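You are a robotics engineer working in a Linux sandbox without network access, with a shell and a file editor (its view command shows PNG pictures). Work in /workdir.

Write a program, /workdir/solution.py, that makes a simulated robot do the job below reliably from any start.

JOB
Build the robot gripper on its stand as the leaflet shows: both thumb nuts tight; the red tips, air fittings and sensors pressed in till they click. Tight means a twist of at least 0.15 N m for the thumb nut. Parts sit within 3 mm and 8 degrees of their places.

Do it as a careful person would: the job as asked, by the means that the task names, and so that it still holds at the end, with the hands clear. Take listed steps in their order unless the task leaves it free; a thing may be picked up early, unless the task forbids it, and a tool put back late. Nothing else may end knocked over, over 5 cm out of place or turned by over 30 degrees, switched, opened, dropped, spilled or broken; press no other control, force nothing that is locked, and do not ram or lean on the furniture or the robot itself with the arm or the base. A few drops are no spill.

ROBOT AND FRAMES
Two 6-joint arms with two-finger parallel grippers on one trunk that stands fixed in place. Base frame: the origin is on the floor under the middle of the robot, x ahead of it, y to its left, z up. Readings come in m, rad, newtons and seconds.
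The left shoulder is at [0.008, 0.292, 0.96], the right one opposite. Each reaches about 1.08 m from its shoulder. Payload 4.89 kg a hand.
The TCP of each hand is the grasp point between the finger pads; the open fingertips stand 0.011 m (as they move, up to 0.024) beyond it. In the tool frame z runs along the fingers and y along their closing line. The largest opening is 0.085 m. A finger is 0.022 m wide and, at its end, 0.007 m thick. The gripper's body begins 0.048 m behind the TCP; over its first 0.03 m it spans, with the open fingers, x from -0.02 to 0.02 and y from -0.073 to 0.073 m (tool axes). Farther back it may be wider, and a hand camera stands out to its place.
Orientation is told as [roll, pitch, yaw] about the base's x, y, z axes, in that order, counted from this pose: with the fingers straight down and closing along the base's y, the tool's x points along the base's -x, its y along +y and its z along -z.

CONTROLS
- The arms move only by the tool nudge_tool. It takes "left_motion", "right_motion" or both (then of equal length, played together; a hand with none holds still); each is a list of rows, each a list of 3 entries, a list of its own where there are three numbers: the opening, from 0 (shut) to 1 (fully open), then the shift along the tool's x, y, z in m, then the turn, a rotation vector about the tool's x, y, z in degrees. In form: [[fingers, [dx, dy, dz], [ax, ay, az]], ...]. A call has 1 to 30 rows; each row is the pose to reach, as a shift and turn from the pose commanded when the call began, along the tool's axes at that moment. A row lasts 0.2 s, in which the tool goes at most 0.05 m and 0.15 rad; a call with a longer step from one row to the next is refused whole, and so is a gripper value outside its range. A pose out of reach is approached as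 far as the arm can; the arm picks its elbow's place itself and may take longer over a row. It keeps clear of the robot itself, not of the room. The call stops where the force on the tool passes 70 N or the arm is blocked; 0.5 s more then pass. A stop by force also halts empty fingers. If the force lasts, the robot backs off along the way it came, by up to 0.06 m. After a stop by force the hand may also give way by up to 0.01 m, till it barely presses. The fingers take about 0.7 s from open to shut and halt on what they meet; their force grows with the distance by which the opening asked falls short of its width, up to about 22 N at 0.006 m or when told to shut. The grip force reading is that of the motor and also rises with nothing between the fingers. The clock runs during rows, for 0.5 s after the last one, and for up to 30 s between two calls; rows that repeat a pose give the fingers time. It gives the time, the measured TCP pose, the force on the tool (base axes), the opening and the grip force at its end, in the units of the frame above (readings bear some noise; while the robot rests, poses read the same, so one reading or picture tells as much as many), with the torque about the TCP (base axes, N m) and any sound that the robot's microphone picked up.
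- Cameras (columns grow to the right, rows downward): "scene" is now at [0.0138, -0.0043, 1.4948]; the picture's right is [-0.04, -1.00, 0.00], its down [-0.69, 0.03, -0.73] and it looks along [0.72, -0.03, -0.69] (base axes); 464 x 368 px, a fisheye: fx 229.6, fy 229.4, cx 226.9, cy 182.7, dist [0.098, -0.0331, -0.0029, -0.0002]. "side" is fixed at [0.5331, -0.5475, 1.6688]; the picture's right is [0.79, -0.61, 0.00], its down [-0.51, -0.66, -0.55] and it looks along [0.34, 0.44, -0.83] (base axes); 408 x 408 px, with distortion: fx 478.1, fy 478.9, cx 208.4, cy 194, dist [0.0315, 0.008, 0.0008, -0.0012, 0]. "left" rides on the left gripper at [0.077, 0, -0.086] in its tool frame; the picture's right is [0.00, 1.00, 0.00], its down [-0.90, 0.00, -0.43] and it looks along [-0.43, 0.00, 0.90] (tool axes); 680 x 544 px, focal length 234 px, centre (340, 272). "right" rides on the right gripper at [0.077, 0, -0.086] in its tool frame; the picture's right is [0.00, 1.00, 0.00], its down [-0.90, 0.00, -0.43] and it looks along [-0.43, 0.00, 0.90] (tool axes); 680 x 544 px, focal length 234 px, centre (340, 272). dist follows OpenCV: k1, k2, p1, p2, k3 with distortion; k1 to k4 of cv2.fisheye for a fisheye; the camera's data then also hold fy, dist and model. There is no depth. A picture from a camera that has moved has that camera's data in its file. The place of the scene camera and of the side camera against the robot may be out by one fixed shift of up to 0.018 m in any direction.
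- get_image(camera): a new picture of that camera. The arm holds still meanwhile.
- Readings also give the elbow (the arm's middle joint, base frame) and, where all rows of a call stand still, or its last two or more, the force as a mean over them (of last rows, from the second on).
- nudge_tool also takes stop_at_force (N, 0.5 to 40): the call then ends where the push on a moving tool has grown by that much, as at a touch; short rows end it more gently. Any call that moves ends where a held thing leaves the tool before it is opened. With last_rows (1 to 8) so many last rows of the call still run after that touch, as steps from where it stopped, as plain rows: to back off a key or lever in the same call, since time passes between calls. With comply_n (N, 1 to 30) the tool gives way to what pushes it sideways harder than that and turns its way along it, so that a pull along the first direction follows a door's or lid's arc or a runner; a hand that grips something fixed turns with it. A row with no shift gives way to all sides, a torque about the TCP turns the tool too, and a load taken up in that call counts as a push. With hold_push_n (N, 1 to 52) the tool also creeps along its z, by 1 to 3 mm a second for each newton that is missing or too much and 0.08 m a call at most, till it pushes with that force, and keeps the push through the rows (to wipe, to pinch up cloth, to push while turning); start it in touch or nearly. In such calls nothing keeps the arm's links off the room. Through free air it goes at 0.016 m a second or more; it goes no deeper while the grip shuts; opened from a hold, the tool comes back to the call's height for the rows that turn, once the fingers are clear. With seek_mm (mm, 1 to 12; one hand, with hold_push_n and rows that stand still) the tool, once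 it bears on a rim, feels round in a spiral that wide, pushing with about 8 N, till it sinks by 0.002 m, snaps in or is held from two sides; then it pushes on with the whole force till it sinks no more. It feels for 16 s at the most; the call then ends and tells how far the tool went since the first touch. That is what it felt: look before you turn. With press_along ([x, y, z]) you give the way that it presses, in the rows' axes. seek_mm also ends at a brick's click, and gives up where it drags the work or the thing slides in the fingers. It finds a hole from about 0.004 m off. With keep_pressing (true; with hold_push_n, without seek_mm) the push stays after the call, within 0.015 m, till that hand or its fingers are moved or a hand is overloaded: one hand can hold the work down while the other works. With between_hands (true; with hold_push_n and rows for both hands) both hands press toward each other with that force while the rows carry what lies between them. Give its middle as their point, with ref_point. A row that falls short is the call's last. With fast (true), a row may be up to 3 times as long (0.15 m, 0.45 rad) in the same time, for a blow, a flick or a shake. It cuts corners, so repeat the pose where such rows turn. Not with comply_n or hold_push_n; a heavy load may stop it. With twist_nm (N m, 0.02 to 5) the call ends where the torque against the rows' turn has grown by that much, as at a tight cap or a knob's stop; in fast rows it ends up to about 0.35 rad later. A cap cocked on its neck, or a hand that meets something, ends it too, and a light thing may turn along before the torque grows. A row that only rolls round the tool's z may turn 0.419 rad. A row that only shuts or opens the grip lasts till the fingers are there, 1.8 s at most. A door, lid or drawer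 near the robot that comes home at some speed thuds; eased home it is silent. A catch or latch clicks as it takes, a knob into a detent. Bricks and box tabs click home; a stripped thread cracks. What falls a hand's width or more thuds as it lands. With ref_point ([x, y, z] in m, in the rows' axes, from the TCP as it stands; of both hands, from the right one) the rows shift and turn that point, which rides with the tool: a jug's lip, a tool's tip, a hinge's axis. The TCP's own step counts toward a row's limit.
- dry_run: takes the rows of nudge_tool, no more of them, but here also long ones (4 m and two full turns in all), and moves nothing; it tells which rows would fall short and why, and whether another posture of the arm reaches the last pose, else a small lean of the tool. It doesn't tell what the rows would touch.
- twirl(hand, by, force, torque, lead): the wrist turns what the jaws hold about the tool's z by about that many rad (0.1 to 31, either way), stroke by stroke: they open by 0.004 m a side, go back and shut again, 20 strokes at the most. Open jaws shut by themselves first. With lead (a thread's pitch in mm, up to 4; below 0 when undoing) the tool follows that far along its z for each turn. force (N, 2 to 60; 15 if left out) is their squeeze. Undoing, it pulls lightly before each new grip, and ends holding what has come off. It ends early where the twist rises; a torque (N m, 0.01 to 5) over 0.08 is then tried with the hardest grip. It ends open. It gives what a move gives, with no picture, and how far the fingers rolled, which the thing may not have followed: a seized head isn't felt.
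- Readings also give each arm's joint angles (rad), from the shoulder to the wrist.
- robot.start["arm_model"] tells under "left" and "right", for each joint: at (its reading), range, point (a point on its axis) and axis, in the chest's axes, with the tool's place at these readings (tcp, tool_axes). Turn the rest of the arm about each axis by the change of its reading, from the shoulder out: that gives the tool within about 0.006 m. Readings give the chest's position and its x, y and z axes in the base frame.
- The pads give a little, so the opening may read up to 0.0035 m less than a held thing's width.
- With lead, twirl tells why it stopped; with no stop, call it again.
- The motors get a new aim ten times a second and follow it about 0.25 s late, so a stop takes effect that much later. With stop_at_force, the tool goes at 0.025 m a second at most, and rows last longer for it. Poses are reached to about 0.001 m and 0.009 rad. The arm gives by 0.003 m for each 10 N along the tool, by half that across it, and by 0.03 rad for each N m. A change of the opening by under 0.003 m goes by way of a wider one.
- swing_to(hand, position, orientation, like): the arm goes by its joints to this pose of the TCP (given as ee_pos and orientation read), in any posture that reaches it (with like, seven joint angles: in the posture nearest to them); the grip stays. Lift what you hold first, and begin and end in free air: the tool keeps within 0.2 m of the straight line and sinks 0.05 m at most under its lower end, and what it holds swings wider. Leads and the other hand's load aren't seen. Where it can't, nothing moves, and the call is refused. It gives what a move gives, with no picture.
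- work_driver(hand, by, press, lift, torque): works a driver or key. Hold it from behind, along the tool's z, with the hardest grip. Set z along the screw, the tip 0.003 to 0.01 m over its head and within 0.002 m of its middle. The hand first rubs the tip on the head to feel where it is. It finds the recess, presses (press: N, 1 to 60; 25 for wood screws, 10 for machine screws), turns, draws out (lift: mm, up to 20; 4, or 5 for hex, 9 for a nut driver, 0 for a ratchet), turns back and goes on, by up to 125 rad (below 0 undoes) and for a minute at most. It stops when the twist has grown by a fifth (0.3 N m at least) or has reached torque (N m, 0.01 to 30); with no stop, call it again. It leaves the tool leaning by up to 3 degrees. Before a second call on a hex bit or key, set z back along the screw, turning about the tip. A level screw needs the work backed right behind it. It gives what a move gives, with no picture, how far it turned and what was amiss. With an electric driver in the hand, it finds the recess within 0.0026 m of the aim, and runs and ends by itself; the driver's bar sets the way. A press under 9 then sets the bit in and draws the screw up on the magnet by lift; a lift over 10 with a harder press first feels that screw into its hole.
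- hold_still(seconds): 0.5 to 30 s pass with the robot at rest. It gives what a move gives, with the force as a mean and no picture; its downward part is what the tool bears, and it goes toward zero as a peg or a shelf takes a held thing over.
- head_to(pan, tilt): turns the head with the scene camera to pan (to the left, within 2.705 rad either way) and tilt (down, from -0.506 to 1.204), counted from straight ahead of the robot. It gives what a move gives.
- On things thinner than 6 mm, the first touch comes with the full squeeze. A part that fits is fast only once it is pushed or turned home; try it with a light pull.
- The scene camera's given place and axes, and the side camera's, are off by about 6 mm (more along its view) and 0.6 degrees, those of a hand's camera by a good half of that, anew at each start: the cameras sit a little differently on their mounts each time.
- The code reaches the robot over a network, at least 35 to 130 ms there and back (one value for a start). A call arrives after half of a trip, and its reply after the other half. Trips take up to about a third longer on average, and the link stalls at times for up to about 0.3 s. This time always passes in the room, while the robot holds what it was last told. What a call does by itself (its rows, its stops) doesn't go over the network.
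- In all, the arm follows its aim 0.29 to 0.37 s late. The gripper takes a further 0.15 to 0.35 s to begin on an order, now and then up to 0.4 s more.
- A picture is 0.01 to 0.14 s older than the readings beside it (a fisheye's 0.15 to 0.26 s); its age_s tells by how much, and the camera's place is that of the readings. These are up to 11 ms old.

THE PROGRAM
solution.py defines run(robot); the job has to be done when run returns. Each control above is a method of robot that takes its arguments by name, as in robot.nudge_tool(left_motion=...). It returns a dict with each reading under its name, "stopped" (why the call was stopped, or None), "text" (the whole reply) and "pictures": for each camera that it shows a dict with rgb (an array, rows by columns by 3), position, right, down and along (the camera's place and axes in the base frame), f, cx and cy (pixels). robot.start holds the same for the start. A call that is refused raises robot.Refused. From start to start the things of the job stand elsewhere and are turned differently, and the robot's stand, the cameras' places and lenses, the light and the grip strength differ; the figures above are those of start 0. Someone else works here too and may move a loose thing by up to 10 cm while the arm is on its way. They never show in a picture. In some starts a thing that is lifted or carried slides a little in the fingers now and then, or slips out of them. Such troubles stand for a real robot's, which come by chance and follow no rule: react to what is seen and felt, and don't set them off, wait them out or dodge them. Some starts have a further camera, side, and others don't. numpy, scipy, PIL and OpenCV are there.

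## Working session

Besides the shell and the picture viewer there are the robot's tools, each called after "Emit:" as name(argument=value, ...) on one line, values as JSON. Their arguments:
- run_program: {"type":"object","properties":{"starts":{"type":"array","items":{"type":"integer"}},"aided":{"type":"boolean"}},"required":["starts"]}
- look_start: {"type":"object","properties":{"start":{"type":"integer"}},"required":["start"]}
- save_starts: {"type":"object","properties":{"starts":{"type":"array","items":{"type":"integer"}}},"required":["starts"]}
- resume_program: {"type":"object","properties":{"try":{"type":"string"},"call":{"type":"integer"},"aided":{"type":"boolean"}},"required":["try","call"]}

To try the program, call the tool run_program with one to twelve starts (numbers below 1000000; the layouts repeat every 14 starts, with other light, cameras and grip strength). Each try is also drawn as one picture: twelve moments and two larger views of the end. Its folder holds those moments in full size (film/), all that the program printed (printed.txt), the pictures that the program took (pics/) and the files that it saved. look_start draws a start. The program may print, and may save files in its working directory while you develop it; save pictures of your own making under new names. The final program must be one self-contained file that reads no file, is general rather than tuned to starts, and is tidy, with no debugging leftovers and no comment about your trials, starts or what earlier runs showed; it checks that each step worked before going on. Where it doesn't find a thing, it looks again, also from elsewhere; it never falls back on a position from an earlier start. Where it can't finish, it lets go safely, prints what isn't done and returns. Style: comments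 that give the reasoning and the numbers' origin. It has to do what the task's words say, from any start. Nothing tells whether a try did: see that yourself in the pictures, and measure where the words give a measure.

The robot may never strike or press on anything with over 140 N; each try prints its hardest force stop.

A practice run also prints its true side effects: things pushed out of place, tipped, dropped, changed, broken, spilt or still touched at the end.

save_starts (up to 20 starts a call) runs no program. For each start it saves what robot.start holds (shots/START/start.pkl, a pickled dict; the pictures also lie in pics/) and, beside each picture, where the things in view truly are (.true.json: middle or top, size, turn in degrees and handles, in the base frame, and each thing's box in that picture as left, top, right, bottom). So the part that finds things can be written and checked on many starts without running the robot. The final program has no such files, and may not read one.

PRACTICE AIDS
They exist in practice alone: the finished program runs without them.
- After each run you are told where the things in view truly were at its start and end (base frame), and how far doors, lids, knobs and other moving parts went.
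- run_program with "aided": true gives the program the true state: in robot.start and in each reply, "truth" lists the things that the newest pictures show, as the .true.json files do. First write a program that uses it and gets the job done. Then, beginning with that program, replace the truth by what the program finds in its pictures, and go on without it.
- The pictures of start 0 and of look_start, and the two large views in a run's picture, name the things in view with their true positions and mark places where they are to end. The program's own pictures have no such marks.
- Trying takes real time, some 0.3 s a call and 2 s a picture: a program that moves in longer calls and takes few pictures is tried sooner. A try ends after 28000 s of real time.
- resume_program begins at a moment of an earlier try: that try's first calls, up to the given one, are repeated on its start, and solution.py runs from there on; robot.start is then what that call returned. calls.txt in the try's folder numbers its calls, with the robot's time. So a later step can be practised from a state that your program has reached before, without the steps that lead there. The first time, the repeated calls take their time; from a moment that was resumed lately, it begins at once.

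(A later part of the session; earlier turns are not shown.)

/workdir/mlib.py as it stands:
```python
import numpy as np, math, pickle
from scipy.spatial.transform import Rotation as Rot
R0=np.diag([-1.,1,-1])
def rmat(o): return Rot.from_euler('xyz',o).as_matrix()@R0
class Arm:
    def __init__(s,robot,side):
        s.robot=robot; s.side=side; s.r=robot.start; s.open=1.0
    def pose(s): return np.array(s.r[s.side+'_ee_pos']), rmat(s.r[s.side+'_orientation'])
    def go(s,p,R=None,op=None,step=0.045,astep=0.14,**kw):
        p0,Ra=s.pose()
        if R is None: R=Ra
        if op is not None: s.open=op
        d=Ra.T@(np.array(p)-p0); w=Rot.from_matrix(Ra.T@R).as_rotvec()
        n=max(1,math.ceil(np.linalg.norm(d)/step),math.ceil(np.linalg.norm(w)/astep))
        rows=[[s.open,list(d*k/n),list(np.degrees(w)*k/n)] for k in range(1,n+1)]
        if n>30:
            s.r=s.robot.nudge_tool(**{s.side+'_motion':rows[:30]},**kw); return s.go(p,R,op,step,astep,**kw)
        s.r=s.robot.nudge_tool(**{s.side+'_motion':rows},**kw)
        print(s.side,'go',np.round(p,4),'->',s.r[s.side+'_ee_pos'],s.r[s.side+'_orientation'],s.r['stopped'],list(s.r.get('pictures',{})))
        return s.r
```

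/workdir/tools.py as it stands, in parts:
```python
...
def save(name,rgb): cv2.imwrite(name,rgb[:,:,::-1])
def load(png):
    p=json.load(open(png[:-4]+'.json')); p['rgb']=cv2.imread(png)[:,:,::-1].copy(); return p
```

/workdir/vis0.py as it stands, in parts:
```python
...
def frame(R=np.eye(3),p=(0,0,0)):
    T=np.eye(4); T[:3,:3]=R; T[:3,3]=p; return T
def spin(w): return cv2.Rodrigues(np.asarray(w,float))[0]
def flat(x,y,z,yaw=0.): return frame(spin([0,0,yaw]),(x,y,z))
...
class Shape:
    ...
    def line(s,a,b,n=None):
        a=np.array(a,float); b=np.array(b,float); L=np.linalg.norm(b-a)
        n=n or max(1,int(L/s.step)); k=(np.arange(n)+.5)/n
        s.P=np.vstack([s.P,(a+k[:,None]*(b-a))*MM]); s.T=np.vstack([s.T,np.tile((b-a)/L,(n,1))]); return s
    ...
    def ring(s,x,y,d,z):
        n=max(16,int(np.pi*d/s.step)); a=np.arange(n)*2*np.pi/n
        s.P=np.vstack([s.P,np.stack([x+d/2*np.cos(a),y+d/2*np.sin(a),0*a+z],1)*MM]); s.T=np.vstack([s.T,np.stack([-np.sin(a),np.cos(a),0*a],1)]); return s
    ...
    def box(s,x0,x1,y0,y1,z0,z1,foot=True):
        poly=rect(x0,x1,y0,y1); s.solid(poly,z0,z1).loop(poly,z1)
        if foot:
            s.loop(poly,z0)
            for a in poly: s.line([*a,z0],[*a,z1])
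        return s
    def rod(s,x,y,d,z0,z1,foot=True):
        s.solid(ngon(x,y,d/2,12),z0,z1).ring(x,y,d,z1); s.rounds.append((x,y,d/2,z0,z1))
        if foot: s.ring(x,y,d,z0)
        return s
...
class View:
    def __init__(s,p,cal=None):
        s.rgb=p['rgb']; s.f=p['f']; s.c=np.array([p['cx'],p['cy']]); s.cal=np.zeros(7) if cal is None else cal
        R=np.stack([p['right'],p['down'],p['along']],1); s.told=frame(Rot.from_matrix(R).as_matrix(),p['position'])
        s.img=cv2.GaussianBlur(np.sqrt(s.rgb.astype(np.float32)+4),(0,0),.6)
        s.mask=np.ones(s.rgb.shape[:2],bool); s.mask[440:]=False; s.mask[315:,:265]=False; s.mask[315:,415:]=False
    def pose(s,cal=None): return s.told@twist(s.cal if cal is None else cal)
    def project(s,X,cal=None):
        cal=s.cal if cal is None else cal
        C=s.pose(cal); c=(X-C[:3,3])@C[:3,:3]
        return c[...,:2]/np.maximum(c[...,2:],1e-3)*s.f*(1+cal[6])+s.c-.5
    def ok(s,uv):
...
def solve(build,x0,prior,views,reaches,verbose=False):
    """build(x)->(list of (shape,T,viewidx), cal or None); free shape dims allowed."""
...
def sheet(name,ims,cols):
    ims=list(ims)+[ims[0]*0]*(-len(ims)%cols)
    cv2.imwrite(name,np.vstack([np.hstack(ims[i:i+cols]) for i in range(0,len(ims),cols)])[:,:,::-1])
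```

```bash
cd /workdir; d=$(ls -d runs/* | tail -1); python3 -c "
import pickle,numpy as np
log,st=pickle.load(open('$d/log.pkl','rb'))
c=np.zeros(6)
p0=np.array(st[0][1]); q0=np.array(st[0][3])
for d,p,o,q in st:
    c+=d; print(np.round(c[:3]*1e3,2)*[-1,1,-1], round(-c[5]*17.45,1), '|', np.round((p-p0)*1e3,1), np.round(np.array(o)*1e3).astype(int), np.round((q-q0)*1e3).astype(int))
"
```

```text
[-0.25  0.   -0.  ] -0.0 | [0. 0. 0.] [0 0 0] [0 0 0 0 0 0 0]
[-0.5  0.  -0. ] -0.0 | [0.1 0.  0.1] [0 0 0] [0 0 0 0 0 0 0]
[-0.75  0.   -0.  ] -0.0 | [ 0.  -0.2 -0.9] [0 0 0] [0 2 0 2 2 0 0]
[-1.  0. -0.] -0.0 | [ 0.  -0.2 -0.9] [0 0 0] [0 0 0 2 2 0 0]
[-1.25  0.   -0.  ] -0.0 | [ 0.  -0.2 -0.9] [0 0 0] [0 0 0 2 2 0 0]
[-1.5  0.  -0. ] -0.0 | [ 0.1 -1.3 -0.8] [1 0 0] [-2  0  0  6  3  0 -2]
[-1.75  0.   -0.  ] -0.0 | [ 0.  -1.2 -0.9] [0 0 0] [-2  0  0  6  3  0  0]
[-2.  0. -0.] -0.0 | [ 0.  -1.2 -0.9] [0 0 0] [-2  0  0  6  3  0  0]
[-2.25  0.   -0.  ] -0.0 | [ 0.  -1.2 -0.9] [0 0 0] [-2  0  0  6  3  0  0]
[-2.5  0.  -0. ] -0.0 | [-1.2 -1.  -0.8] [1 0 0] [ 0 -4  0 11  5  0  0]
[-2.75  0.   -0.  ] -0.0 | [-1.2 -1.1 -1. ] [0 0 0] [ 0 -4  0 11  5  0  0]
[-3.  0. -0.] -0.0 | [-1.8  0.2 -0.7] [0 0 0] [ 2 -5  0 13  7  0  2]
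[-2.75  0.   -0.  ] -0.0 | [-0.7 -0.1 -0.8] [0 0 0] [ 0 -2  0  7  3  0  0]
[-2.5  0.  -0. ] -0.0 | [-0.7  0.  -0.6] [0 0 0] [ 0 -2  0  7  3  0  0]
[-2.25  0.   -0.  ] -0.0 | [-0.7 -0.1 -0.6] [0 0 0] [ 0 -2  0  7  3  0  0]
[-2.  0. -0.] -0.0 | [-0.7  0.  -0.6] [0 0 0] [ 0 -2  0  7  3  0  0]
[-1.75  0.   -0.  ] -0.0 | [-0.7 -0.1 -0.6] [0 0 0] [ 0 -2  0  7  3  0  0]
[-1.5  0.  -0. ] -0.0 | [ 0.   0.1 -1. ] [0 0 0] [0 2 0 2 2 0 0]
[-1.25  0.   -0.  ] -0.0 | [ 0.   0.1 -0.8] [0 0 0] [0 0 0 2 2 0 0]
[-1.  0. -0.] -0.0 | [-0.2 -1.  -0.8] [0 0 0] [-2  0  0  6  3  0  0]
[-0.75  0.   -0.  ] -0.0 | [ 0.2 -0.1 -0.9] [0 0 0] [0 2 0 2 2 0 0]
[-0.5  0.  -0. ] -0.0 | [ 0.2 -0.2 -0.8] [0 0 0] [0 0 0 2 2 0 0]
[-0.25  0.   -0.  ] -0.0 | [ 0.2 -0.2 -0.8] [0 0 0] [0 0 0 2 2 0 0]
[-0.  0. -0.] -0.0 | [ 1.1 -0.2 -0.9] [0 0 0] [ 0  3  0 -3 -2  0  0]
[-0.    0.25 -0.  ] -0.0 | [ 1.1 -0.1 -0.8] [0 0 0] [ 0  3  0 -3  0  0  0]
[-0.   0.5 -0. ] -0.0 | [ 1.2 -0.3 -1.9] [0 0 0] [ 0  3  0 -1  2  0  0]
[-0.    0.75 -0.  ] -0.0 | [ 1.   0.  -0.9] [0 0 0] [ 0  3  0 -3  0  0  0]
[-0.  1. -0.] -0.0 | [ 1.   0.  -0.9] [0 0 0] [ 0  3  0 -3  0  0  0]
[-0.    1.25 -0.  ] -0.0 | [ 0.2  1.1 -0.8] [0 0 0] [2 2 0 0 0 0 2]
[-0.   1.5 -0. ] -0.0 | [ 0.2  1.  -0.9] [0 0 0] [2 2 0 0 0 0 2]
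[-0.    1.75 -0.  ] -0.0 | [ 0.2  1.  -0.8] [0 0 0] [2 2 0 0 0 0 2]
[-0.  2. -0.] -0.0 | [ 0.2  1.  -0.8] [0 0 0] [2 2 0 0 0 0 2]
[-0.    2.25 -0.  ] -0.0 | [-0.1  2.  -0.9] [0 0 0] [ 2  3  0 -3 -2  0  4]
[-0.   2.5 -0. ] -0.0 | [ 0.   1.9 -1. ] [0 0 0] [ 2  3  0 -3  0  0  4]
[-0.    2.75 -0.  ] -0.0 | [-0.1  1.9 -0.9] [0 0 0] [ 2  3  0 -3  0  0  4]
[-0.  3. -0.] -0.0 | [ 0.   1.9 -0.9] [0 0 0] [ 2  3  0 -3  0  0  4]
[-0.    2.75 -0.  ] -0.0 | [ 1.2  2.  -1. ] [0 0 0] [ 2  7  0 -8 -3  0  2]
[-0.   2.5 -0. ] -0.0 | [ 1.1  2.  -1.1] [0 0 0] [ 2  7  0 -8 -3  0  2]
[-0.    2.25 -0.  ] -0.0 | [ 1.1  2.  -1.1] [0 0 0] [ 2  7  0 -8 -3  0  2]
[-0.  2. -0.] -0.0 | [ 1.1  2.  -1.1] [0 0 0] [ 2  7  0 -8 -3  0  2]
[-0.    1.75 -0.  ] -0.0 | [1.1 0.7 0. ] [1 0 0] [ 0  5  0 -7 -3  0  2]
[-0.   1.5 -0. ] -0.0 | [1.1 0.8 0. ] [0 0 0] [ 2  5  0 -7 -3  0  2]
[-0.    1.25 -0.  ] -0.0 | [1.1 0.8 0. ] [0 0 0] [ 2  5  0 -7 -3  0  2]
[-0.  1. -0.] -0.0 | [1.1 0.8 0. ] [0 0 0] [ 2  5  0 -7 -3  0  2]
[-0.    0.75 -0.  ] -0.0 | [1.1 0.8 0. ] [0 0 0] [ 2  5  0 -7 -3  0  2]
[-0.   0.5 -0. ] -0.0 | [ 1.  -0.2 -1.2] [1 0 0] [ 0  3  0 -3  0  0  0]
[-0.    0.25 -0.  ] -0.0 | [ 1.  -0.1 -1.1] [0 0 0] [ 0  3  0 -3  0  0  0]
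[-0.  0. -0.] -0.0 | [ 1.  -0.1 -1.1] [0 0 0] [ 0  3  0 -3  0  0  0]
[-0.    0.   -0.25] -0.0 | [ 1.  -0.1 -1.1] [0 0 0] [ 0  3  0 -3  0  0  0]
[-0.   0.  -0.5] -0.0 | [ 1.  -0.1 -1.1] [0 0 0] [ 0  3  0 -3  0  0  0]
[-0.    0.   -0.75] -0.0 | [ 1.  -0.1 -1.1] [0 0 0] [ 0  3  0 -3  0  0  0]
[-0.  0. -1.] -0.0 | [ 1.  -0.1 -1.1] [0 0 0] [ 0  3  0 -3  0  0  0]
[-0.    0.   -1.25] -0.0 | [ 1.  -0.1 -1.1] [0 0 0] [ 0  3  0 -3  0  0  0]
[-0.   0.  -1.5] -0.0 | [ 1.2 -0.3 -2.2] [0 0 0] [ 0  5  0 -1  2  0  0]
[-0.    0.   -1.75] -0.0 | [ 1.2 -0.3 -2.1] [0 0 0] [ 0  3  0 -1  2  0  0]
[-0.  0. -2.] -0.0 | [ 1.2 -0.3 -2.1] [0 0 0] [ 0  3  0 -1  2  0  0]
[-0.    0.   -2.25] -0.0 | [ 1.2 -0.3 -2.1] [0 0 0] [ 0  3  0 -1  2  0  0]
[-0.   0.  -2.5] -0.0 | [ 1.2 -0.3 -2.1] [0 0 0] [ 0  3  0 -1  2  0  0]
[-0.    0.   -2.75] -0.0 | [ 1.   0.  -3.2] [0 0 0] [0 5 0 0 3 0 0]
[-0.  0. -3.] -0.0 | [ 1.  -0.1 -3.1] [0 0 0] [0 5 0 0 3 0 0]
[-0.    0.   -2.75] -0.0 | [ 1.   0.  -3.1] [0 0 0] [0 5 0 0 3 0 0]
[-0.   0.  -2.5] -0.0 | [ 0.1  0.  -2.4] [1 0 0] [0 2 0 4 5 0 0]
[-0.    0.   -2.25] -0.0 | [ 0.1 -0.1 -2.5] [0 0 0] [0 2 0 4 3 0 0]
[-0.  0. -2.] -0.0 | [ 0.2 -0.1 -2.5] [0 0 0] [0 2 0 4 3 0 0]
[-0.    0.   -1.75] -0.0 | [ 0.3 -0.2 -1.3] [0 0 0] [0 2 0 2 2 0 0]
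[-0.   0.  -1.5] -0.0 | [ 0.3 -0.2 -1.3] [0 0 0] [0 2 0 2 2 0 0]
[-0.    0.   -1.25] -0.0 | [ 0.2 -0.2 -1.3] [0 0 0] [0 2 0 2 2 0 0]
[-0.  0. -1.] -0.0 | [ 0.2 -0.2 -1.3] [0 0 0] [0 2 0 2 2 0 0]
[-0.    0.   -0.75] -0.0 | [ 0.2 -0.2 -0.3] [1 0 0] [0 0 0 0 0 0 0]
[-0.   0.  -0.5] -0.0 | [ 0.2 -0.2 -0.3] [0 0 0] [0 0 0 0 0 0 0]
[-0.    0.   -0.25] -0.0 | [ 0.2 -0.2 -0.3] [0 0 0] [0 0 0 0 0 0 0]
[-0.  0. -0.] -0.0 | [ 0.2 -0.2 -0.3] [0 0 0] [0 0 0 0 0 0 0]
[-0.  0. -0.] -1.7 | [ 0.2 -0.2 -0.3] [0 0 0] [0 0 0 0 0 0 0]
[-0.  0. -0.] -3.5 | [ 1.3 -0.2 -0.4] [0 0 0] [ 0  3  0 -5 -2  0  0]
[-0.  0. -0.] -5.2 | [ 1.3 -0.2 -0.3] [0 0 0] [ 0  3  0 -5 -2  0  0]
[-0.  0. -0.] -7.0 | [ 1.3 -0.2 -0.3] [ 2  0 -9] [ 0  3  0 -5 -2  0  9]
[-0.  0. -0.] -8.7 | [ 1.3  0.6 -0.4] [ 0  0 -9] [ 0  5  0 -7 -3  0 11]
[-0.  0. -0.] -10.5 | [ 0.3 -0.4 -0.4] [ 2  0 -9] [0 0 0 2 0 0 9]
[-0.  0. -0.] -12.2 | [ 0.3 -0.3 -0.4] [ 0  0 -9] [0 2 0 0 0 0 9]
[-0.  0. -0.] -14.0 | [ 0.3 -0.3 -0.4] [ 0  0 -9] [0 0 0 0 0 0 9]
[-0.  0. -0.] -15.7 | [ 0.3 -0.3 -0.4] [  2   0 -18] [ 0  0  0  0  0  0 18]
[-0.  0. -0.] -17.4 | [ 0.3 -0.4 -0.4] [  2   0 -18] [ 0  0  0  0  0  0 18]
[-0.  0. -0.] -19.2 | [ 0.3 -0.4 -0.4] [  2   0 -18] [ 0  0  0  0  0  0 18]
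[-0.  0. -0.] -20.9 | [ 0.3 -0.3 -0.4] [  2   0 -18] [ 0  0  0  0  0  0 18]
[-0.  0. -0.] -19.2 | [ 0.3 -0.3 -0.4] [  2   0 -18] [ 0  0  0  0  0  0 18]
[-0.  0. -0.] -17.4 | [ 1.3 -0.3 -0.5] [  0   0 -18] [ 0  3  0 -5 -2  0 18]
[-0.  0. -0.] -15.7 | [ 1.3 -0.3 -0.4] [  2   0 -18] [ 0  3  0 -3 -2  0 18]
[-0.  0. -0.] -14.0 | [ 1.3 -0.3 -0.4] [  2   0 -18] [ 0  3  0 -3 -2  0 18]
[-0.  0. -0.] -12.2 | [ 1.3 -0.3 -0.4] [  2   0 -18] [ 0  3  0 -3 -2  0 18]
[-0.  0. -0.] -10.5 | [ 0.4 -0.3 -0.5] [ 2  0 -9] [0 2 0 0 0 0 9]
[-0.  0. -0.] -8.7 | [ 0.4 -0.4 -0.6] [ 2  0 -9] [0 2 0 0 0 0 9]
[-0.  0. -0.] -7.0 | [ 0.4 -0.4 -0.6] [ 2  0 -9] [0 2 0 0 0 0 9]
[-0.  0. -0.] -5.2 | [ 0.4 -0.4 -0.6] [ 2  0 -9] [0 2 0 0 0 0 9]
[-0.  0. -0.] -3.5 | [ 0.4 -0.4 -0.6] [ 2  0 -9] [0 2 0 0 0 0 9]
[-0.  0. -0.] -1.7 | [ 0.4 -0.4 -0.6] [2 0 0] [0 2 0 0 0 0 0]
[-0.  0. -0.] -0.0 | [ 0.4 -0.4 -0.6] [2 0 0] [0 2 0 0 0 0 0]
```

```bash
cd /workdir; sed -n 17,24p runs/006_start0/printed.txt | cut -c1-200; cat > c2.py <<'E'
from vis0 import *
import sys
log=pickle.load(open('runs/006_start0/log.pkl','rb'))[0][:14]+pickle.load(open('runs/005_start0/log.pkl','rb'))[:7]
V=[View(p) for p in log]
if len(sys.argv)>1:
    for v,p in zip(V,log):
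        R=Rot.from_euler('xyz',p['ori']).as_matrix()@np.diag([-1.,1,-1])
        v.told=frame(R,p['tcp'])@frame(spin([-0.3487,-0.3505,1.5428]),[0.077,0,-0.086])
def stand(d):
    bx,by,bz,sx,sy,sz,sd,kx,ky,kz,hx,hd,tx,td,tz=d
    s=Shape(2.37).box(-bx,bx,-by,by,0,bz,foot=False).box(-kx,kx,-ky,ky,bz,kz,foot=False)
    for a in (-1,1):
        s.ring(a*hx,0,hd,kz).rod(a*tx,0,td,kz,tz,foot=False)
        for b in (-1,1): s.ring(a*sx,b*sy,sd,sz).ring(a*sx,b*sy,4.2,sz)
    return s
d0=[85,55,8,77,47,11,9,58,28,28,22,11.4,47,6,103]
def build(x): return [(stand(x[11:]),flat(*x[:4]),range(len(V)))],x[4:11]
x0=np.r_[0.855,-0.041,0.74,-np.pi/2,np.zeros(7),d0]
pr=np.r_[.01,.01,1e-5,.05,[.005]*3,[.01]*3,.005,[3]*15]
x,sd=solve(build,x0,pr,V,[8,6,5,4,3,3,2,2],True)
np.set_printoptions(suppress=True,precision=4,linewidth=150)
print(x[:11],'\n',sd[:11],'\n',x[11:].round(2),'\n',sd[11:].round(2))
sh=stand(x[11:]); cal=x[4:11]
for i in range(len(V)):
    y,_=solve(lambda y:([(sh,flat(*y),[i])],cal),x[:4],[.01,.01,.01,.05],V,[2,2])
    print(i,np.round((y-x[:4])*1e3,2),log[i]['tcp'],log[i]['ori'])
E
python3 c2.py x; python3 c2.py
```

```text
right go [ 0.8  -0.1   0.92] -> [0.7996, -0.0992, 0.9206] [0.0, 0.003, -0.002] None []
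right go [ 0.855 -0.041  0.9  ] -> [0.8542, -0.0414, 0.8997] [-0.002, 0.005, -0.003] None []
right go [ 0.855 -0.041  0.805] -> [0.8565, -0.0393, 0.8066] [-0.002, 0.003, -0.003] None []
right go [ 0.855 -0.041  0.805] -> [0.8555, -0.0419, 0.8046] [-0.002, 0.003, -0.003] None []
right go [ 0.855 -0.041  0.76 ] -> [0.8556, -0.0417, 0.8041] [-0.003, 0.005, -0.003] stopped in row 2 (right hand): the force on the tool changed by as much as was asked; the commanded pose now lies o
[-0.3, -0.1, 0.5] 0.0004
right go [ 0.855 -0.041  0.9  ] -> [0.8546, -0.0419, 0.901] [-0.002, 0.004, -0.003] None []
right go [0.82  0.027 0.9  ] -> [0.8184, 0.0271, 0.8989] [-0.002, -0.005, 0.003] None []
8 14239 medabs 0.953 inl 0.37
6 11499 medabs 0.359 inl 0.68
5 11566 medabs 0.282 inl 0.81
4 11599 medabs 0.245 inl 0.85
3 11658 medabs 0.233 inl 0.86
3 11803 medabs 0.232 inl 0.86
2 14088 medabs 0.273 inl 0.8
2 14086 medabs 0.272 inl 0.8
[ 0.855  -0.04    0.74   -1.5703 -0.0006 -0.0034 -0.0041  0.0028  0.0074  0.0001  0.0047] 
 [0.     0.     0.     0.0005 0.0001 0.0001 0.0002 0.0004 0.0003 0.0004 0.001 ] 
 [ 84.29  54.4    9.2   78.34  48.6    9.15  12.36  57.57  27.64  29.25  21.97  11.06  46.92   5.73 102.16] 
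 [0.05 0.04 0.11 0.07 0.05 0.16 0.08 0.04 0.03 0.11 0.06 0.08 0.03 0.03 0.14]
0 [-0.09 -0.03 -0.45  0.49] [0.8722, -0.0397, 0.8642] [0.002, 0.0, 0.0]
1 [-0.3   0.1   0.54  1.95] [0.8573, 0.0069, 0.9133] [0.002, -0.003, 0.0]
2 [-0.07  0.04  0.36  1.7 ] [0.8574, 0.0037, 0.9128] [0.002, 0.003, 0.0]
3 [-0.68 -0.28  1.    0.36] [0.7904, -0.0398, 0.8988] [0.0, -0.435, 0.002]
4 [ 0.07 -0.3   0.65 -1.76] [0.8437, -0.0719, 0.8797] [0.0, -0.351, 1.221]
5 [ 0.05 -0.    0.39  0.93] [0.8042, -0.0237, 0.8649] [-0.004, 0.002, 1.566]
6 [-0.17 -0.14 -1.14 -0.42] [0.8372, -0.0085, 0.9251] [-0.002, 0.171, 1.571]
7 [-0.24 -0.12 -0.72  0.1 ] [0.8064, -0.0243, 0.8733] [0.004, 0.349, 2.796]
8 [ 0.13 -0.03 -0.47 -1.5 ] [0.8945, -0.0434, 0.9005] [-0.056, 0.094, 1.803]
9 [-0.1  -0.03 -0.24 -1.82] [0.8873, -0.0351, 0.9015] [-0.066, 0.075, 1.525]
10 [-0.12 -0.04  0.2   0.19] [0.8603, -0.0568, 0.8647] [0.0, 0.0, -1.222]
11 [ 0.04  0.38 -0.6   0.62] [0.8559, -0.0826, 0.9066] [0.002, 0.262, -1.571]
12 [ 0.19  0.05 -0.73 -0.56] [0.8339, -0.0595, 0.9106] [0.002, 0.17, -2.442]
13 [ 0.07 -0.01  0.13  2.18] [0.8302, -0.0002, 0.9546] [0.007, -0.175, -1.045]
14 [ 0.01 -0.01 -0.26  1.15] [0.8744, -0.0453, 0.8699] [0.001, 0.0, 0.0]
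15 [ 0.12  0.16  0.24 -1.44] [0.8562, -0.0101, 0.8702] [0.002, -0.002, 1.047]
16 [ 0.03  0.09  0.18 -0.48] [0.8142, -0.0105, 0.8688] [0.002, 0.002, 2.096]
17 [-0.02 -0.12 -0.22  0.51] [0.7961, -0.0385, 0.8706] [0.002, 0.002, 2.967]
18 [0.04 0.17 0.19 1.13] [0.8345, -0.0047, 0.8701] [0.0, 0.003, 1.571]
19 [-0.28 -0.1   0.45  2.45] [0.8557, -0.0795, 0.8705] [0.003, -0.002, -1.045]
20 [ 0.17 -0.06  0.21 -1.47] [0.8139, -0.0798, 0.8705] [0.002, -0.001, -2.095]
8 14238 medabs 0.878 inl 0.4
6 11499 medabs 0.315 inl 0.7
5 11617 medabs 0.245 inl 0.82
4 11561 medabs 0.214 inl 0.86
3 11645 medabs 0.205 inl 0.87
3 14073 medabs 0.261 inl 0.78
2 11962 medabs 0.204 inl 0.87
2 14074 medabs 0.247 inl 0.8
[ 0.8547 -0.0411  0.74   -1.5731 -0.0006 -0.0034 -0.0044  0.002   0.0061  0.0023  0.0041] 
 [0.     0.     0.     0.0005 0.0001 0.0001 0.0002 0.0004 0.0003 0.0004 0.001 ] 
 [ 84.46  54.45   9.71  79.24  49.3    9.74  10.97  57.66  27.66  29.84  21.98  11.11  46.95   5.73 102.76] 
 [0.05 0.04 0.11 0.07 0.05 0.16 0.08 0.04 0.03 0.11 0.06 0.08 0.03 0.03 0.14]
0 [-0.14  0.1  -0.02  1.74] [0.8722, -0.0397, 0.8642] [0.002, 0.0, 0.0]
1 [-0.16  0.14  0.53  1.42] [0.8573, 0.0069, 0.9133] [0.002, -0.003, 0.0]
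2 [-0.02 -0.23  0.33  1.95] [0.8574, 0.0037, 0.9128] [0.002, 0.003, 0.0]
3 [-0.87  0.08  0.91  1.52] [0.7904, -0.0398, 0.8988] [0.0, -0.435, 0.002]
4 [-0.11 -0.13  0.28 -0.41] [0.8437, -0.0719, 0.8797] [0.0, -0.351, 1.221]
5 [-0.23 -0.19  0.22  0.46] [0.8042, -0.0237, 0.8649] [-0.004, 0.002, 1.566]
6 [ 0.15 -0.24 -0.82  0.68] [0.8372, -0.0085, 0.9251] [-0.002, 0.171, 1.571]
7 [ 0.03 -0.09 -0.72  0.21] [0.8064, -0.0243, 0.8733] [0.004, 0.349, 2.796]
8 [-0.21  0.19 -0.54 -1.77] [0.8945, -0.0434, 0.9005] [-0.056, 0.094, 1.803]
9 [-0.09  0.13 -0.13 -2.02] [0.8873, -0.0351, 0.9015] [-0.066, 0.075, 1.525]
10 [-0.14  0.16  0.39 -0.36] [0.8603, -0.0568, 0.8647] [0.0, 0.0, -1.222]
11 [ 0.05  0.22 -0.53 -0.5 ] [0.8559, -0.0826, 0.9066] [0.002, 0.262, -1.571]
12 [ 0.07 -0.18 -0.39 -0.81] [0.8339, -0.0595, 0.9106] [0.002, 0.17, -2.442]
13 [-0.02 -0.08  0.22  1.16] [0.8302, -0.0002, 0.9546] [0.007, -0.175, -1.045]
14 [ 0.33  0.11 -0.24  1.74] [0.8744, -0.0453, 0.8699] [0.001, 0.0, 0.0]
15 [-0.09  0.    0.1  -0.69] [0.8562, -0.0101, 0.8702] [0.002, -0.002, 1.047]
16 [ 0.05  0.05  0.18 -0.2 ] [0.8142, -0.0105, 0.8688] [0.002, 0.002, 2.096]
17 [-0.03  0.09 -0.12 -0.55] [0.7961, -0.0385, 0.8706] [0.002, 0.002, 2.967]
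18 [ 0.24 -0.05  0.08  0.21] [0.8345, -0.0047, 0.8701] [0.0, 0.003, 1.571]
19 [ 0.1  -0.11  0.38  1.69] [0.8557, -0.0795, 0.8705] [0.003, -0.002, -1.045]
20 [-0.11 -0.02  0.04 -0.25] [0.8139, -0.0798, 0.8705] [0.002, -0.001, -2.095]
```

```bash
cd /workdir; python3 - <<'E'
s=open('vis0.py').read()
s=s.replace("n=n or max(1,int(L/s.step))","n=n or max(1,int(L/s.step))")
s=s.replace("""        return c[...,:2]/np.maximum(c[...,2:],1e-3)*s.f*(1+cal[6])+s.c-.5""","""        q=c[...,:2]/np.maximum(c[...,2:],1e-3)
        if len(cal)>7: q=q*(1+cal[9]*(q**2).sum(-1,keepdims=True))*[1,1+cal[10]]+cal[7:9]
        return q*s.f*(1+cal[6])+s.c-.5""")
s=s.replace("""        s.img=cv2""","""        if 'tcp' in p:
            s.tool=frame(Rot.from_euler('xyz',p['ori']).as_matrix()@np.diag([-1.,1,-1]),p['tcp'])
            s.told=s.tool@frame(spin([-0.3487,-0.3505,1.5428]),[0.077,0,-0.086])
        s.img=cv2""")
open('vis0.py','w').write(s)
E
cat > c2.py <<'E'
from vis0 import *
import sys
log=pickle.load(open('runs/006_start0/log.pkl','rb'))[0][:14]+pickle.load(open('runs/005_start0/log.pkl','rb'))[:7]
V=[View(p) for p in log]
def stand(d):
    bx,by,bz,sx,sy,sz,sd,kx,ky,kz,hx,hd,tx,td,tz=d
    s=Shape(2.37).box(-bx,bx,-by,by,0,bz,foot=False).box(-kx,kx,-ky,ky,bz,kz,foot=False)
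    for a in (-1,1):
        s.ring(a*hx,0,hd,kz).rod(a*tx,0,td,kz,tz,foot=False)
        for b in (-1,1): s.ring(a*sx,b*sy,sd,sz+1).ring(a*sx,b*sy,4.2,sz+1)
    return s
d0=[84.5,54.5,10,77,47,12,9,57.7,27.7,30,22,11.1,47,5.8,103]
for nc in (7,11):
    def build(x): return [(stand(x[4+nc:]),flat(*x[:4]),range(len(V)))],x[4:4+nc]
    x0=np.r_[0.855,-0.040,0.74,-np.pi/2,-0.0006,-0.0034,-0.0041,0.0028,0.0074,np.zeros(nc-5),d0]
    pr=np.r_[.01,.01,1e-5,.05,[.005]*3,[.01]*3,[.01]*(nc-6),[1]*15]
    x,sd=solve(build,x0,pr,V,[3,2,2,1.5,1.5],True)
    np.set_printoptions(suppress=True,precision=4,linewidth=150)
    print(x[:4+nc],'\n',sd[:4+nc],'\n',x[4+nc:].round(2))
    sh=stand(x[4+nc:]); cal=x[4:4+nc]; E=[]
    for i in range(len(V)):
        y,_=solve(lambda y:([(sh,flat(*y),[i])],cal),x[:4],[.01,.01,.01,.05],V,[2,2])
        E.append((y-x[:4])*1e3)
    print(np.array(E).T.round(1))
E
python3 c2.py; python3 -c "
from tools import *
log=pickle.load(open('runs/006_start0/log.pkl','rb'))[0][14:]
print([p['tag'] for p in log])
ims=[(255*(p['rgb'][250:,100:580]/255.)**.5).astype(np.uint8) for p in log]
save('v/a.png',np.vstack([np.hstack(ims[:3]),np.hstack(ims[3:])]))"
```

```text
3 14064 medabs 0.249 inl 0.84
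2 14085 medabs 0.228 inl 0.87
2 14083 medabs 0.225 inl 0.88
1.5 14083 medabs 0.219 inl 0.88
1.5 14083 medabs 0.22 inl 0.88
[ 0.855  -0.04    0.74   -1.5704 -0.0006 -0.0035 -0.004   0.002   0.0072  0.0002  0.0032] 
 [0.     0.     0.     0.0005 0.0001 0.0001 0.0002 0.0004 0.0003 0.0004 0.001 ] 
 [ 84.27  54.4    9.31  76.    46.01  11.91   8.75  57.58  27.65  29.39  21.98  11.04  46.95   5.75 102.18]
[[-0.1 -0.3 -0.  -0.5  0.1  0.1 -0.2 -0.3  0.1 -0.1 -0.1  0.   0.2  0.1 -0.   0.1  0.  -0.   0.  -0.2  0.2]
 [-0.   0.1  0.  -0.3 -0.3 -0.  -0.1 -0.1 -0.  -0.  -0.   0.3  0.  -0.   0.   0.2  0.1 -0.1  0.2 -0.1 -0.1]
 [-0.4  0.4  0.3  0.8  0.6  0.4 -0.8 -0.6 -0.5 -0.2  0.2 -0.4 -0.6  0.2 -0.2  0.1  0.1 -0.2  0.1  0.3  0.1]
 [ 0.   1.   0.9  0.7 -1.8  0.9 -0.5  0.1 -1.3 -1.6 -0.2  0.2 -0.9  2.1  0.7 -0.9 -0.4  0.3  1.   1.8 -1.6]]
3 14064 medabs 0.24 inl 0.84
2 14085 medabs 0.219 inl 0.87
2 14081 medabs 0.217 inl 0.88
1.5 14081 medabs 0.212 inl 0.88
1.5 14081 medabs 0.213 inl 0.88
[ 0.855  -0.04    0.74   -1.5706 -0.0005 -0.0038 -0.0034  0.0037  0.0073  0.0004  0.0004  0.0003 -0.0029 -0.0013  0.0023] 
 [0.     0.     0.     0.0005 0.0001 0.0001 0.0003 0.0016 0.0007 0.0004 0.0015 0.0007 0.0019 0.0019 0.0005] 
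 [ 84.22  54.38   9.45  75.97  46.01  12.     8.75  57.56  27.63  29.41  21.96  11.05  46.94   5.75 101.87]
[[-0.1 -0.3 -0.1 -0.6  0.1  0.1 -0.1 -0.2  0.1 -0.1 -0.1  0.   0.2  0.  -0.   0.1  0.  -0.   0.  -0.2  0.2]
 [-0.   0.1  0.  -0.3 -0.3 -0.  -0.1 -0.1 -0.   0.  -0.   0.3  0.  -0.   0.   0.2  0.1 -0.1  0.2 -0.1 -0.1]
 [-0.4  0.6  0.5  0.9  0.6  0.3 -0.7 -0.6 -0.5 -0.3  0.1 -0.5 -0.5  0.4 -0.1  0.1  0.1 -0.1  0.1  0.2  0.2]
 [ 0.1  0.9  0.8  0.7 -1.7  1.  -0.4 -0.4 -1.6 -1.5 -0.3  0.4 -0.2  2.   0.7 -0.6 -0.7  0.2  1.   1.5 -1.3]]
['open0.0002', 'open0.0100', 'open0.0211', 'open0.0431', 'open0.0641', 'open0.0853']
```

View /workdir/v/a.png

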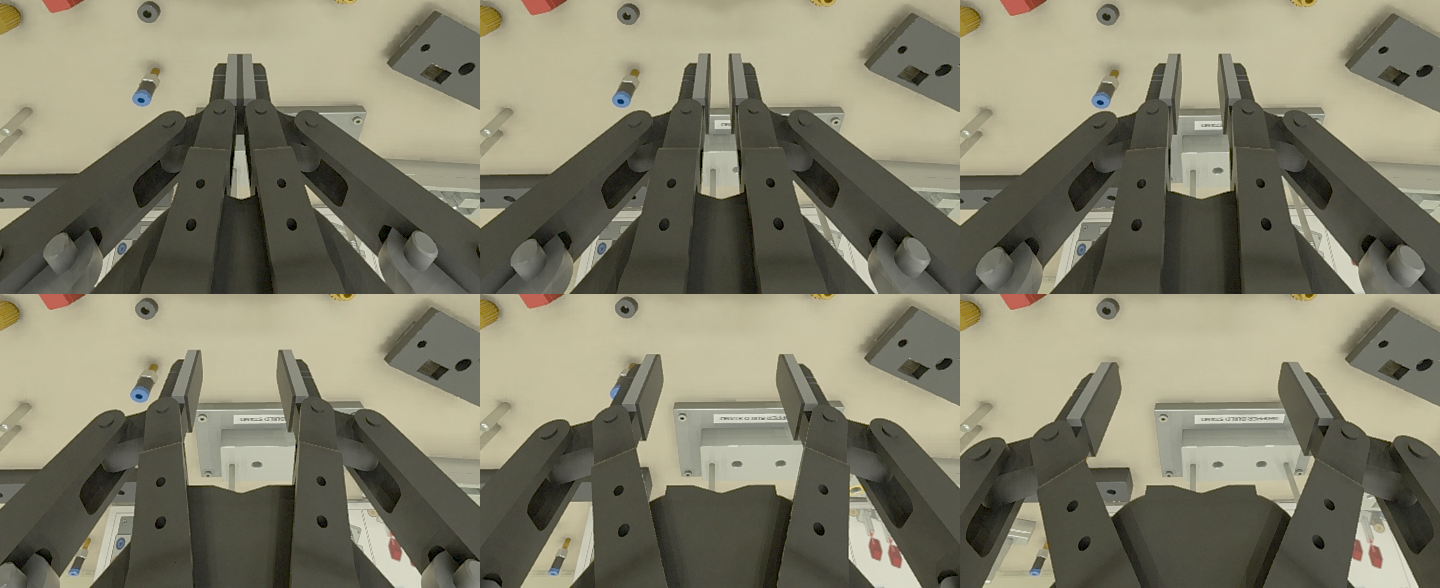

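```bash
cd /workdir
cat > e4.py <<'E'
def run(robot):
    R=Arm(robot,'right'); L=Arm(robot,'left')
    log=[]
    def pic(A,tag,B=None):
        r=robot.get_image(camera=A.side); p=r['pictures'][A.side]
        p=dict(p); p['tag']=tag; p['side']=A.side; p['tcp']=A.r[A.side+'_ee_pos']; p['ori']=A.r[A.side+'_orientation']
        if B: p['other']=B.pose(); p['w']=B.r[B.side+'_width']
        log.append(p)
    def view(A,S,yaw,tilt,dist,tag):
        Rm=Rot.from_euler('yz',[tilt,yaw],degrees=True).as_matrix()@R0
        cam=np.array(S)-Rm@np.array([-0.43,0,0.9])*dist
        A.go(cam-Rm@np.array([0.077,0,-0.086]),Rm); pic(A,tag)
    T=robot.start['truth']
    L.go([0.55,0.45,1.1],rmat([0,0,0]))
    S=[0.868,0.02,0.76]
    for yaw,tilt,dist in [(0,0,.22),(0,-25,.28),(70,-20,.25),(100,0,.22),(-20,0,.3),(-70,0,.22)]: view(R,S,yaw,tilt,dist,'stand')
    for i in (7,11,12,13,14,15,4):
        t=T[i]; c=np.array(t['centre'])
        if i==7: continue
        for yaw,tilt in [(-70,-20),(0,0),(80,-20)]: view(R,c,yaw,tilt,0.19,t['name'])
    R.go([0.6,-0.4,1.0],rmat([0,0,0]))
    for yaw,tilt,dist in [(0,0,.22),(0,-25,.28),(-70,-20,.25),(-100,0,.22),(20,0,.3),(70,0,.22)]: view(L,S,yaw,tilt,dist,'stand')
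    for i in (1,0,3,5,2):
        t=T[i]; c=np.array(t['centre'])
        for yaw,tilt in [(-80,-20),(0,0),(80,-20),(150,0)]: view(L,c,yaw,tilt,0.18,t['name'])
    L.go([0.7,0.3,1.0],rmat([0,0,0]))
    def truth(i):
        return [t for t in robot.hold_still(seconds=0.5)['truth']][i]
    def show(A,B,i,gyaw,zt,op,far,off=(0,0)):
        sg=1 if A.side=='right' else -1
        t=truth(i); c=np.array(t['centre']); Rm=rmat([0,0,0])
        A.go([c[0],c[1],0.9],Rm,op=op); t=truth(i); c=np.array(t['centre'])
        y=math.radians((t['yaw']+gyaw+90)%180-90) if gyaw is not None else 0
        a=math.radians(t['yaw']); c[:2]+=np.array([[math.cos(a),-math.sin(a)],[math.sin(a),math.cos(a)]])@off
        Rm=rmat([0,0,y]); A.go([c[0],c[1],0.83],Rm); A.go([c[0],c[1],0.83],Rm); A.go([c[0],c[1],zt],Rm); pic(A,'pre '+t['name'])
        A.go([c[0],c[1],zt],Rm,op=0); A.r=robot.hold_still(seconds=1); print(t['name'],'WIDTH',A.r[A.side+'_width'],A.r[A.side+'_grip_force'])
        A.go([c[0],c[1],0.9],Rm); pic(A,'held '+t['name'])
        for roll in (0,45,85):
            Rs=rmat([sg*math.radians(roll),0,0])
            A.go([0.65,-sg*far,1.0],Rs); B.r=A.r; pic(B,'show '+t['name'],A)
        A.go([c[0],c[1],0.9],Rm); A.go([c[0],c[1],zt+0.01],Rm); A.go([c[0],c[1],zt-0.003],Rm,stop_at_force=4); A.go(A.pose()[0],op=op); A.r=robot.hold_still(seconds=1); A.go([c[0],c[1],0.9],Rm)
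    def viewer(B):
        sg=1 if B.side=='left' else -1
        Rm=rmat([-sg*math.radians(65),0,0]); 
        Rm=Rot.from_euler('x',-sg*64,degrees=True).as_matrix()@rmat([0,0,-sg*math.pi/2])
        # camera below the tool, looking level at the shown part
        B.go([0.65,sg*0.2,1.0],rmat([0,0,-sg*math.pi/2]))
        B.go([0.65,sg*0.07,1.035],Rm)
    viewer(L)
    show(R,L,11,0,0.80,0.6,0.0)
    show(R,L,13,0,0.772,0.6,0.0)
    show(R,L,12,None,0.772,0.6,0.0)
    show(R,L,14,None,0.785,0.6,0.0)
    show(R,L,15,None,0.795,0.6,0.0)
    show(R,L,4,None,0.78,0.6,0.0)
    show(R,L,6,None,0.766,0.6,0.0)
    L.go([0.65,0.3,1.0],rmat([0,0,0])); R.go([0.65,-0.3,1.0],rmat([0,0,0]))
    viewer(R)
    show(L,R,2,None,0.774,0.6,0.0)
    show(L,R,5,0,0.766,0.6,0.0)
    show(L,R,3,0,0.772,1,0.03)
    show(L,R,0,0,0.765,1,0.03)
    show(L,R,1,0,0.776,1,0.05)
    pickle.dump(log,open('log.pkl','wb'))
E
cat mlib.py e4.py > solution.py
```

```text
(no output)
```

Emit:
run_program(starts=[4], aided=true)

```text
start 4: the program ran to its end; ended at 535 s after 385 calls; force stops 0; side effects: none; picture: runs/007_start4/film.png
truly, at the start (base frame, m): adapter plate middle [0.841, 0.18, 0.747], turned 79.0 degrees; gripper housing middle [0.928, 0.311, 0.758], turned -169.0 degrees; pinion middle [0.798, 0.28, 0.75], turned -36.0 degrees; cover plate middle [0.732, 0.145, 0.756], turned -85.0 degrees; short dowel middle [0.738, -0.379, 0.754], turned -110.0 degrees; toothed rack middle [0.711, 0.243, 0.757], turned -173.0 degrees; spacer collar middle [0.7, 0.021, 0.744], turned 118.0 degrees; gripper finger middle [0.932, -0.038, 0.77], turned -42.0 degrees; short dowel middle [1.001, -0.233, 0.754], turned -6.0 degrees; toothed rack middle [0.744,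 0.35, 0.757], turned -93.0 degrees; spacer collar middle [1.003, -0.276, 0.744], turned -161.0 degrees; gripper finger middle [0.721, -0.116, 0.77], turned -175.0 degrees; thumb nut middle [0.695, -0.193, 0.749], turned -3.0 degrees; finger tip middle [0.781, -0.001, 0.751], turned -17.0 degrees; air fitting middle [0.743, -0.297, 0.759], turned 28.0 degrees; jaw sensor middle [0.847, -0.157, 0.764], turned 158.0 degrees
truly, at the end (base frame, m): adapter plate middle [0.809, 0.196, 0.747], turned 33.0 degrees; gripper housing middle [0.928, 0.312, 0.758], turned -169.0 degrees; pinion middle [0.799, 0.28, 0.75], turned -35.0 degrees; cover plate middle [0.725, 0.136, 0.754], turned -58.0 degrees; short dowel middle [0.738, -0.38, 0.754], turned -110.0 degrees; toothed rack middle [0.712, 0.243, 0.757], turned -173.0 degrees; spacer collar middle [0.7, 0.021, 0.744], turned 118.0 degrees; gripper finger middle [0.932, -0.038, 0.77], turned -42.0 degrees; short dowel middle [1.001, -0.233, 0.754], turned -6.0 degrees; toothed rack middle [0.744, 0.35, 0.757], turned -93.0 degrees; spacer collar middle [1.003, -0.276, 0.744], turned -161.0 degrees; gripper finger middle [0.722, -0.124, 0.77], turned -175.0 degrees; thumb nut middle [0.696, -0.193, 0.749], turned -12.0 degrees; finger tip middle [0.782, -0.001, 0.751], turned -17.0 degrees; air fitting middle [0.743, -0.298, 0.759], turned 27.0 degrees; jaw sensor middle [0.847, -0.157, 0.764], turned 159.0 degrees
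.18  0.765] -> [0.841, 0.1797, 0.7658] [0.0, 0.0, 1.379] None []
adapter plate WIDTH 0.0559 28.3
left go [0.841 0.18  0.9  ] -> [0.8398, 0.1822, 0.8996] [-0.002, 0.0, 1.379] None []
left go [0.65 0.03 1.  ] -> [0.837, 0.1798, 0.9001] [0.002, 0.004, 1.351] stopped in row 2 (left hand): the held thing left the tool; the commanded pose is now the measured one []
left go [0.65 0.03 1.  ] -> [0.6491, 0.0297, 0.9994] [-0.785, -0.003, 0.003] None []
left go [0.65 0.03 1.  ] -> [0.6509, 0.031, 0.9997] [-1.48, 0.0, 0.0] None []
left go [0.841 0.18  0.9  ] -> [0.8402, 0.1783, 0.9001] [0.004, 0.0, 1.377] None []
left go [0.841 0.18  0.775] -> [0.8424, 0.1806, 0.7779] [-0.005, -0.004, 1.375] None []
left go [0.841 0.18  0.762] -> [0.8425, 0.1807, 0.778] [-0.003, -0.002, 1.375] stopped in row 1 (left hand): the force on the tool changed by as much as was asked; the commanded pose now lies on the row's line, as far along as the tool got []
left go [0.8425 0.1807 0.778 ] -> [0.8423, 0.1804, 0.777] [-0.004, 0.0, 1.375] None []
left go [0.841 0.18  0.9  ] -> [0.841, 0.1804, 0.9006] [-0.004, 0.0, 1.384] None []
left go [0.928 0.311 0.9  ] -> [0.9294, 0.3099, 0.8996] [-0.004, 0.005, 0.0] None []
left go [0.928 0.311 0.83 ] -> [0.9283, 0.3118, 0.829] [0.002, 0.0, 0.19] None []
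left go [0.928 0.311 0.83 ] -> [0.9273, 0.3109, 0.8299] [0.002, -0.002, 0.188] None []
left go [0.928 0.311 0.776] -> [0.9284, 0.3108, 0.7764] [0.002, 0.0, 0.197] None []
left go [0.928 0.311 0.776] -> [0.9283, 0.3108, 0.7761] [-0.005, 0.0, 0.189] None []
gripper housing WIDTH 0.0559 28.9
left go [0.928 0.311 0.9  ] -> [0.9267, 0.3124, 0.8984] [0.003, -0.002, 0.197] None []
left go [0.65 0.05 1.  ] -> [0.6499, 0.0502, 1.0026] [-0.006, 0.0, -0.004] None []
left go [0.65 0.05 1.  ] -> [0.6507, 0.0499, 1.0009] [-0.777, 0.003, -0.002] None []
left go [0.65 0.05 1.  ] -> [0.6497, 0.0498, 0.9993] [-1.489, 0.0, 0.002] None []
left go [0.928 0.311 0.9  ] -> [0.9269, 0.3117, 0.8998] [-0.002, 0.004, 0.195] None []
left go [0.928 0.311 0.786] -> [0.9283, 0.3117, 0.787] [-0.004, -0.005, 0.187] None []
left go [0.928 0.311 0.773] -> [0.9283, 0.3118, 0.782] [-0.002, -0.002, 0.188] stopped in row 1 (left hand): the force on the tool changed by as much as was asked; the commanded pose now lies on the row's line, as far along as the tool got []
left go [0.9283 0.3118 0.782 ] -> [0.9284, 0.3118, 0.7821] [-0.002, -0.002, 0.188] None []
left go [0.928 0.311 0.9  ] -> [0.9272, 0.3097, 0.9002] [0.007, -0.002, 0.197] None []
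```

```bash
cd /workdir; d=$(ls -d runs/* | tail -1); grep -E "WIDTH|stopped in|Error" $d/printed.txt | cut -c1-170
```

```text
gripper finger WIDTH 0.0164 29.2
right go [ 0.721 -0.116  0.797] -> [0.7211, -0.1153, 0.7995] [-0.005, 0.002, 0.093] stopped in row 1 (right hand): the force on the tool changed by as much as was asked; 
finger tip WIDTH 0.023 29.0
thumb nut WIDTH 0.0211 28.8
right go [ 0.695 -0.193  0.769] -> [0.6956, -0.1927, 0.7723] [0.0, -0.002, -0.003] stopped in row 1 (right hand): the force on the tool changed by as much as was asked; t
air fitting WIDTH 0.0137 29.3
right go [ 0.743 -0.297  0.782] -> [0.7428, -0.298, 0.7856] [-0.003, 0.0, 0.004] stopped in row 1 (right hand): the force on the tool changed by as much as was asked; the
jaw sensor WIDTH 0.014 28.7
right go [ 0.847 -0.157  0.792] -> [0.8469, -0.1568, 0.7947] [-0.002, 0.003, 0.004] stopped in row 1 (right hand): the force on the tool changed by as much as was asked; 
short dowel WIDTH 0.0097 28.4
right go [ 0.738 -0.379  0.777] -> [0.7388, -0.3797, 0.7794] [-0.003, -0.003, -0.007] stopped in row 1 (right hand): the force on the tool changed by as much as was asked
spacer collar WIDTH 0.0 21.0
pinion WIDTH 0.0119 28.7
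left go [0.798 0.28  0.771] -> [0.7988, 0.28, 0.7753] [-0.005, 0.007, 0.002] stopped in row 1 (left hand): the force on the tool changed by as much as was asked; the comm
toothed rack WIDTH 0.0129 28.8
left go [0.711 0.243 0.763] -> [0.7112, 0.2427, 0.7666] [0.0, 0.002, 0.117] stopped in row 1 (left hand): the force on the tool changed by as much as was asked; the comma
cover plate WIDTH 0.0559 28.9
left go [0.732 0.145 0.769] -> [0.732, 0.1445, 0.7727] [0.002, -0.005, -1.489] stopped in row 1 (left hand): the force on the tool changed by as much as was asked; the co
adapter plate WIDTH 0.0559 28.3
left go [0.65 0.03 1.  ] -> [0.837, 0.1798, 0.9001] [0.002, 0.004, 1.351] stopped in row 2 (left hand): the held thing left the tool; the commanded pose is now the measur
left go [0.841 0.18  0.762] -> [0.8425, 0.1807, 0.778] [-0.003, -0.002, 1.375] stopped in row 1 (left hand): the force on the tool changed by as much as was asked; the co
gripper housing WIDTH 0.0559 28.9
left go [0.928 0.311 0.773] -> [0.9283, 0.3118, 0.782] [-0.002, -0.002, 0.188] stopped in row 1 (left hand): the force on the tool changed by as much as was asked; the co
```

```bash
cd /workdir; cat > s1.py <<'E'
from vis0 import *
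log=pickle.load(open('runs/007_start4/log.pkl','rb'))
print([(i,p['tag']) for i,p in enumerate(log) if i==0 or p['tag']!=log[i-1]['tag']])
ims=[]
for p in log:
    if p['tag'].startswith('show') and not any(k in p['tag'] for k in ('plate','housing','collar')):
        v=View(p); X=p['other'][0]+p['other'][1][:,2]*0.025; c=v.project(X); h=55
        A=np.array([[300/2/h,0,0],[0,300/2/h,0]]); A[:,2]=A[0,0]*(h-c)
        ims.append(cv2.warpAffine((255*(v.rgb/255.)**.6).astype(np.uint8),A,(300,300),flags=cv2.INTER_CUBIC))
sheet('v/a.png',ims,6)
sheet('v/b.png',[(255*(p['rgb'][40:440,40:640]/255.)**.6).astype(np.uint8) for p in log if p['tag'] in('show cover plate','show gripper housing')],3)
E
python3 s1.py
```

```text
[(0, 'stand'), (6, 'gripper finger'), (9, 'thumb nut'), (12, 'finger tip'), (15, 'air fitting'), (18, 'jaw sensor'), (21, 'short dowel'), (24, 'stand'), (30, 'gripper housing'), (34, 'adapter plate'), (38, 'cover plate'), (42, 'toothed rack'), (46, 'pinion'), (50, 'pre gripper finger'), (51, 'held gripper finger'), (52, 'show gripper finger'), (55, 'pre finger tip'), (56, 'held finger tip'), (57, 'show finger tip'), (60, 'pre thumb nut'), (61, 'held thumb nut'), (62, 'show thumb nut'), (65, 'pre air fitting'), (66, 'held air fitting'), (67, 'show air fitting'), (70, 'pre jaw sensor'), (71, 'held jaw sensor'), (72, 'show jaw sensor'), (75, 'pre short dowel'), (76, 'held short dowel'), (77, 'show short dowel'), (80, 'pre spacer collar'), (81, 'held spacer collar'), (82, 'show spacer collar'), (85, 'pre pinion'), (86, 'held pinion'), (87, 'show pinion'), (90, 'pre toothed rack'), (91, 'held toothed rack'), (92, 'show toothed rack'), (95, 'pre cover plate'), (96, 'held cover plate'), (97, 'show cover plate'), (100, 'pre adapter plate'), (101, 'held adapter plate'),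 (102, 'show adapter plate'), (105, 'pre gripper housing'), (106, 'held gripper housing'), (107, 'show gripper housing')]
```

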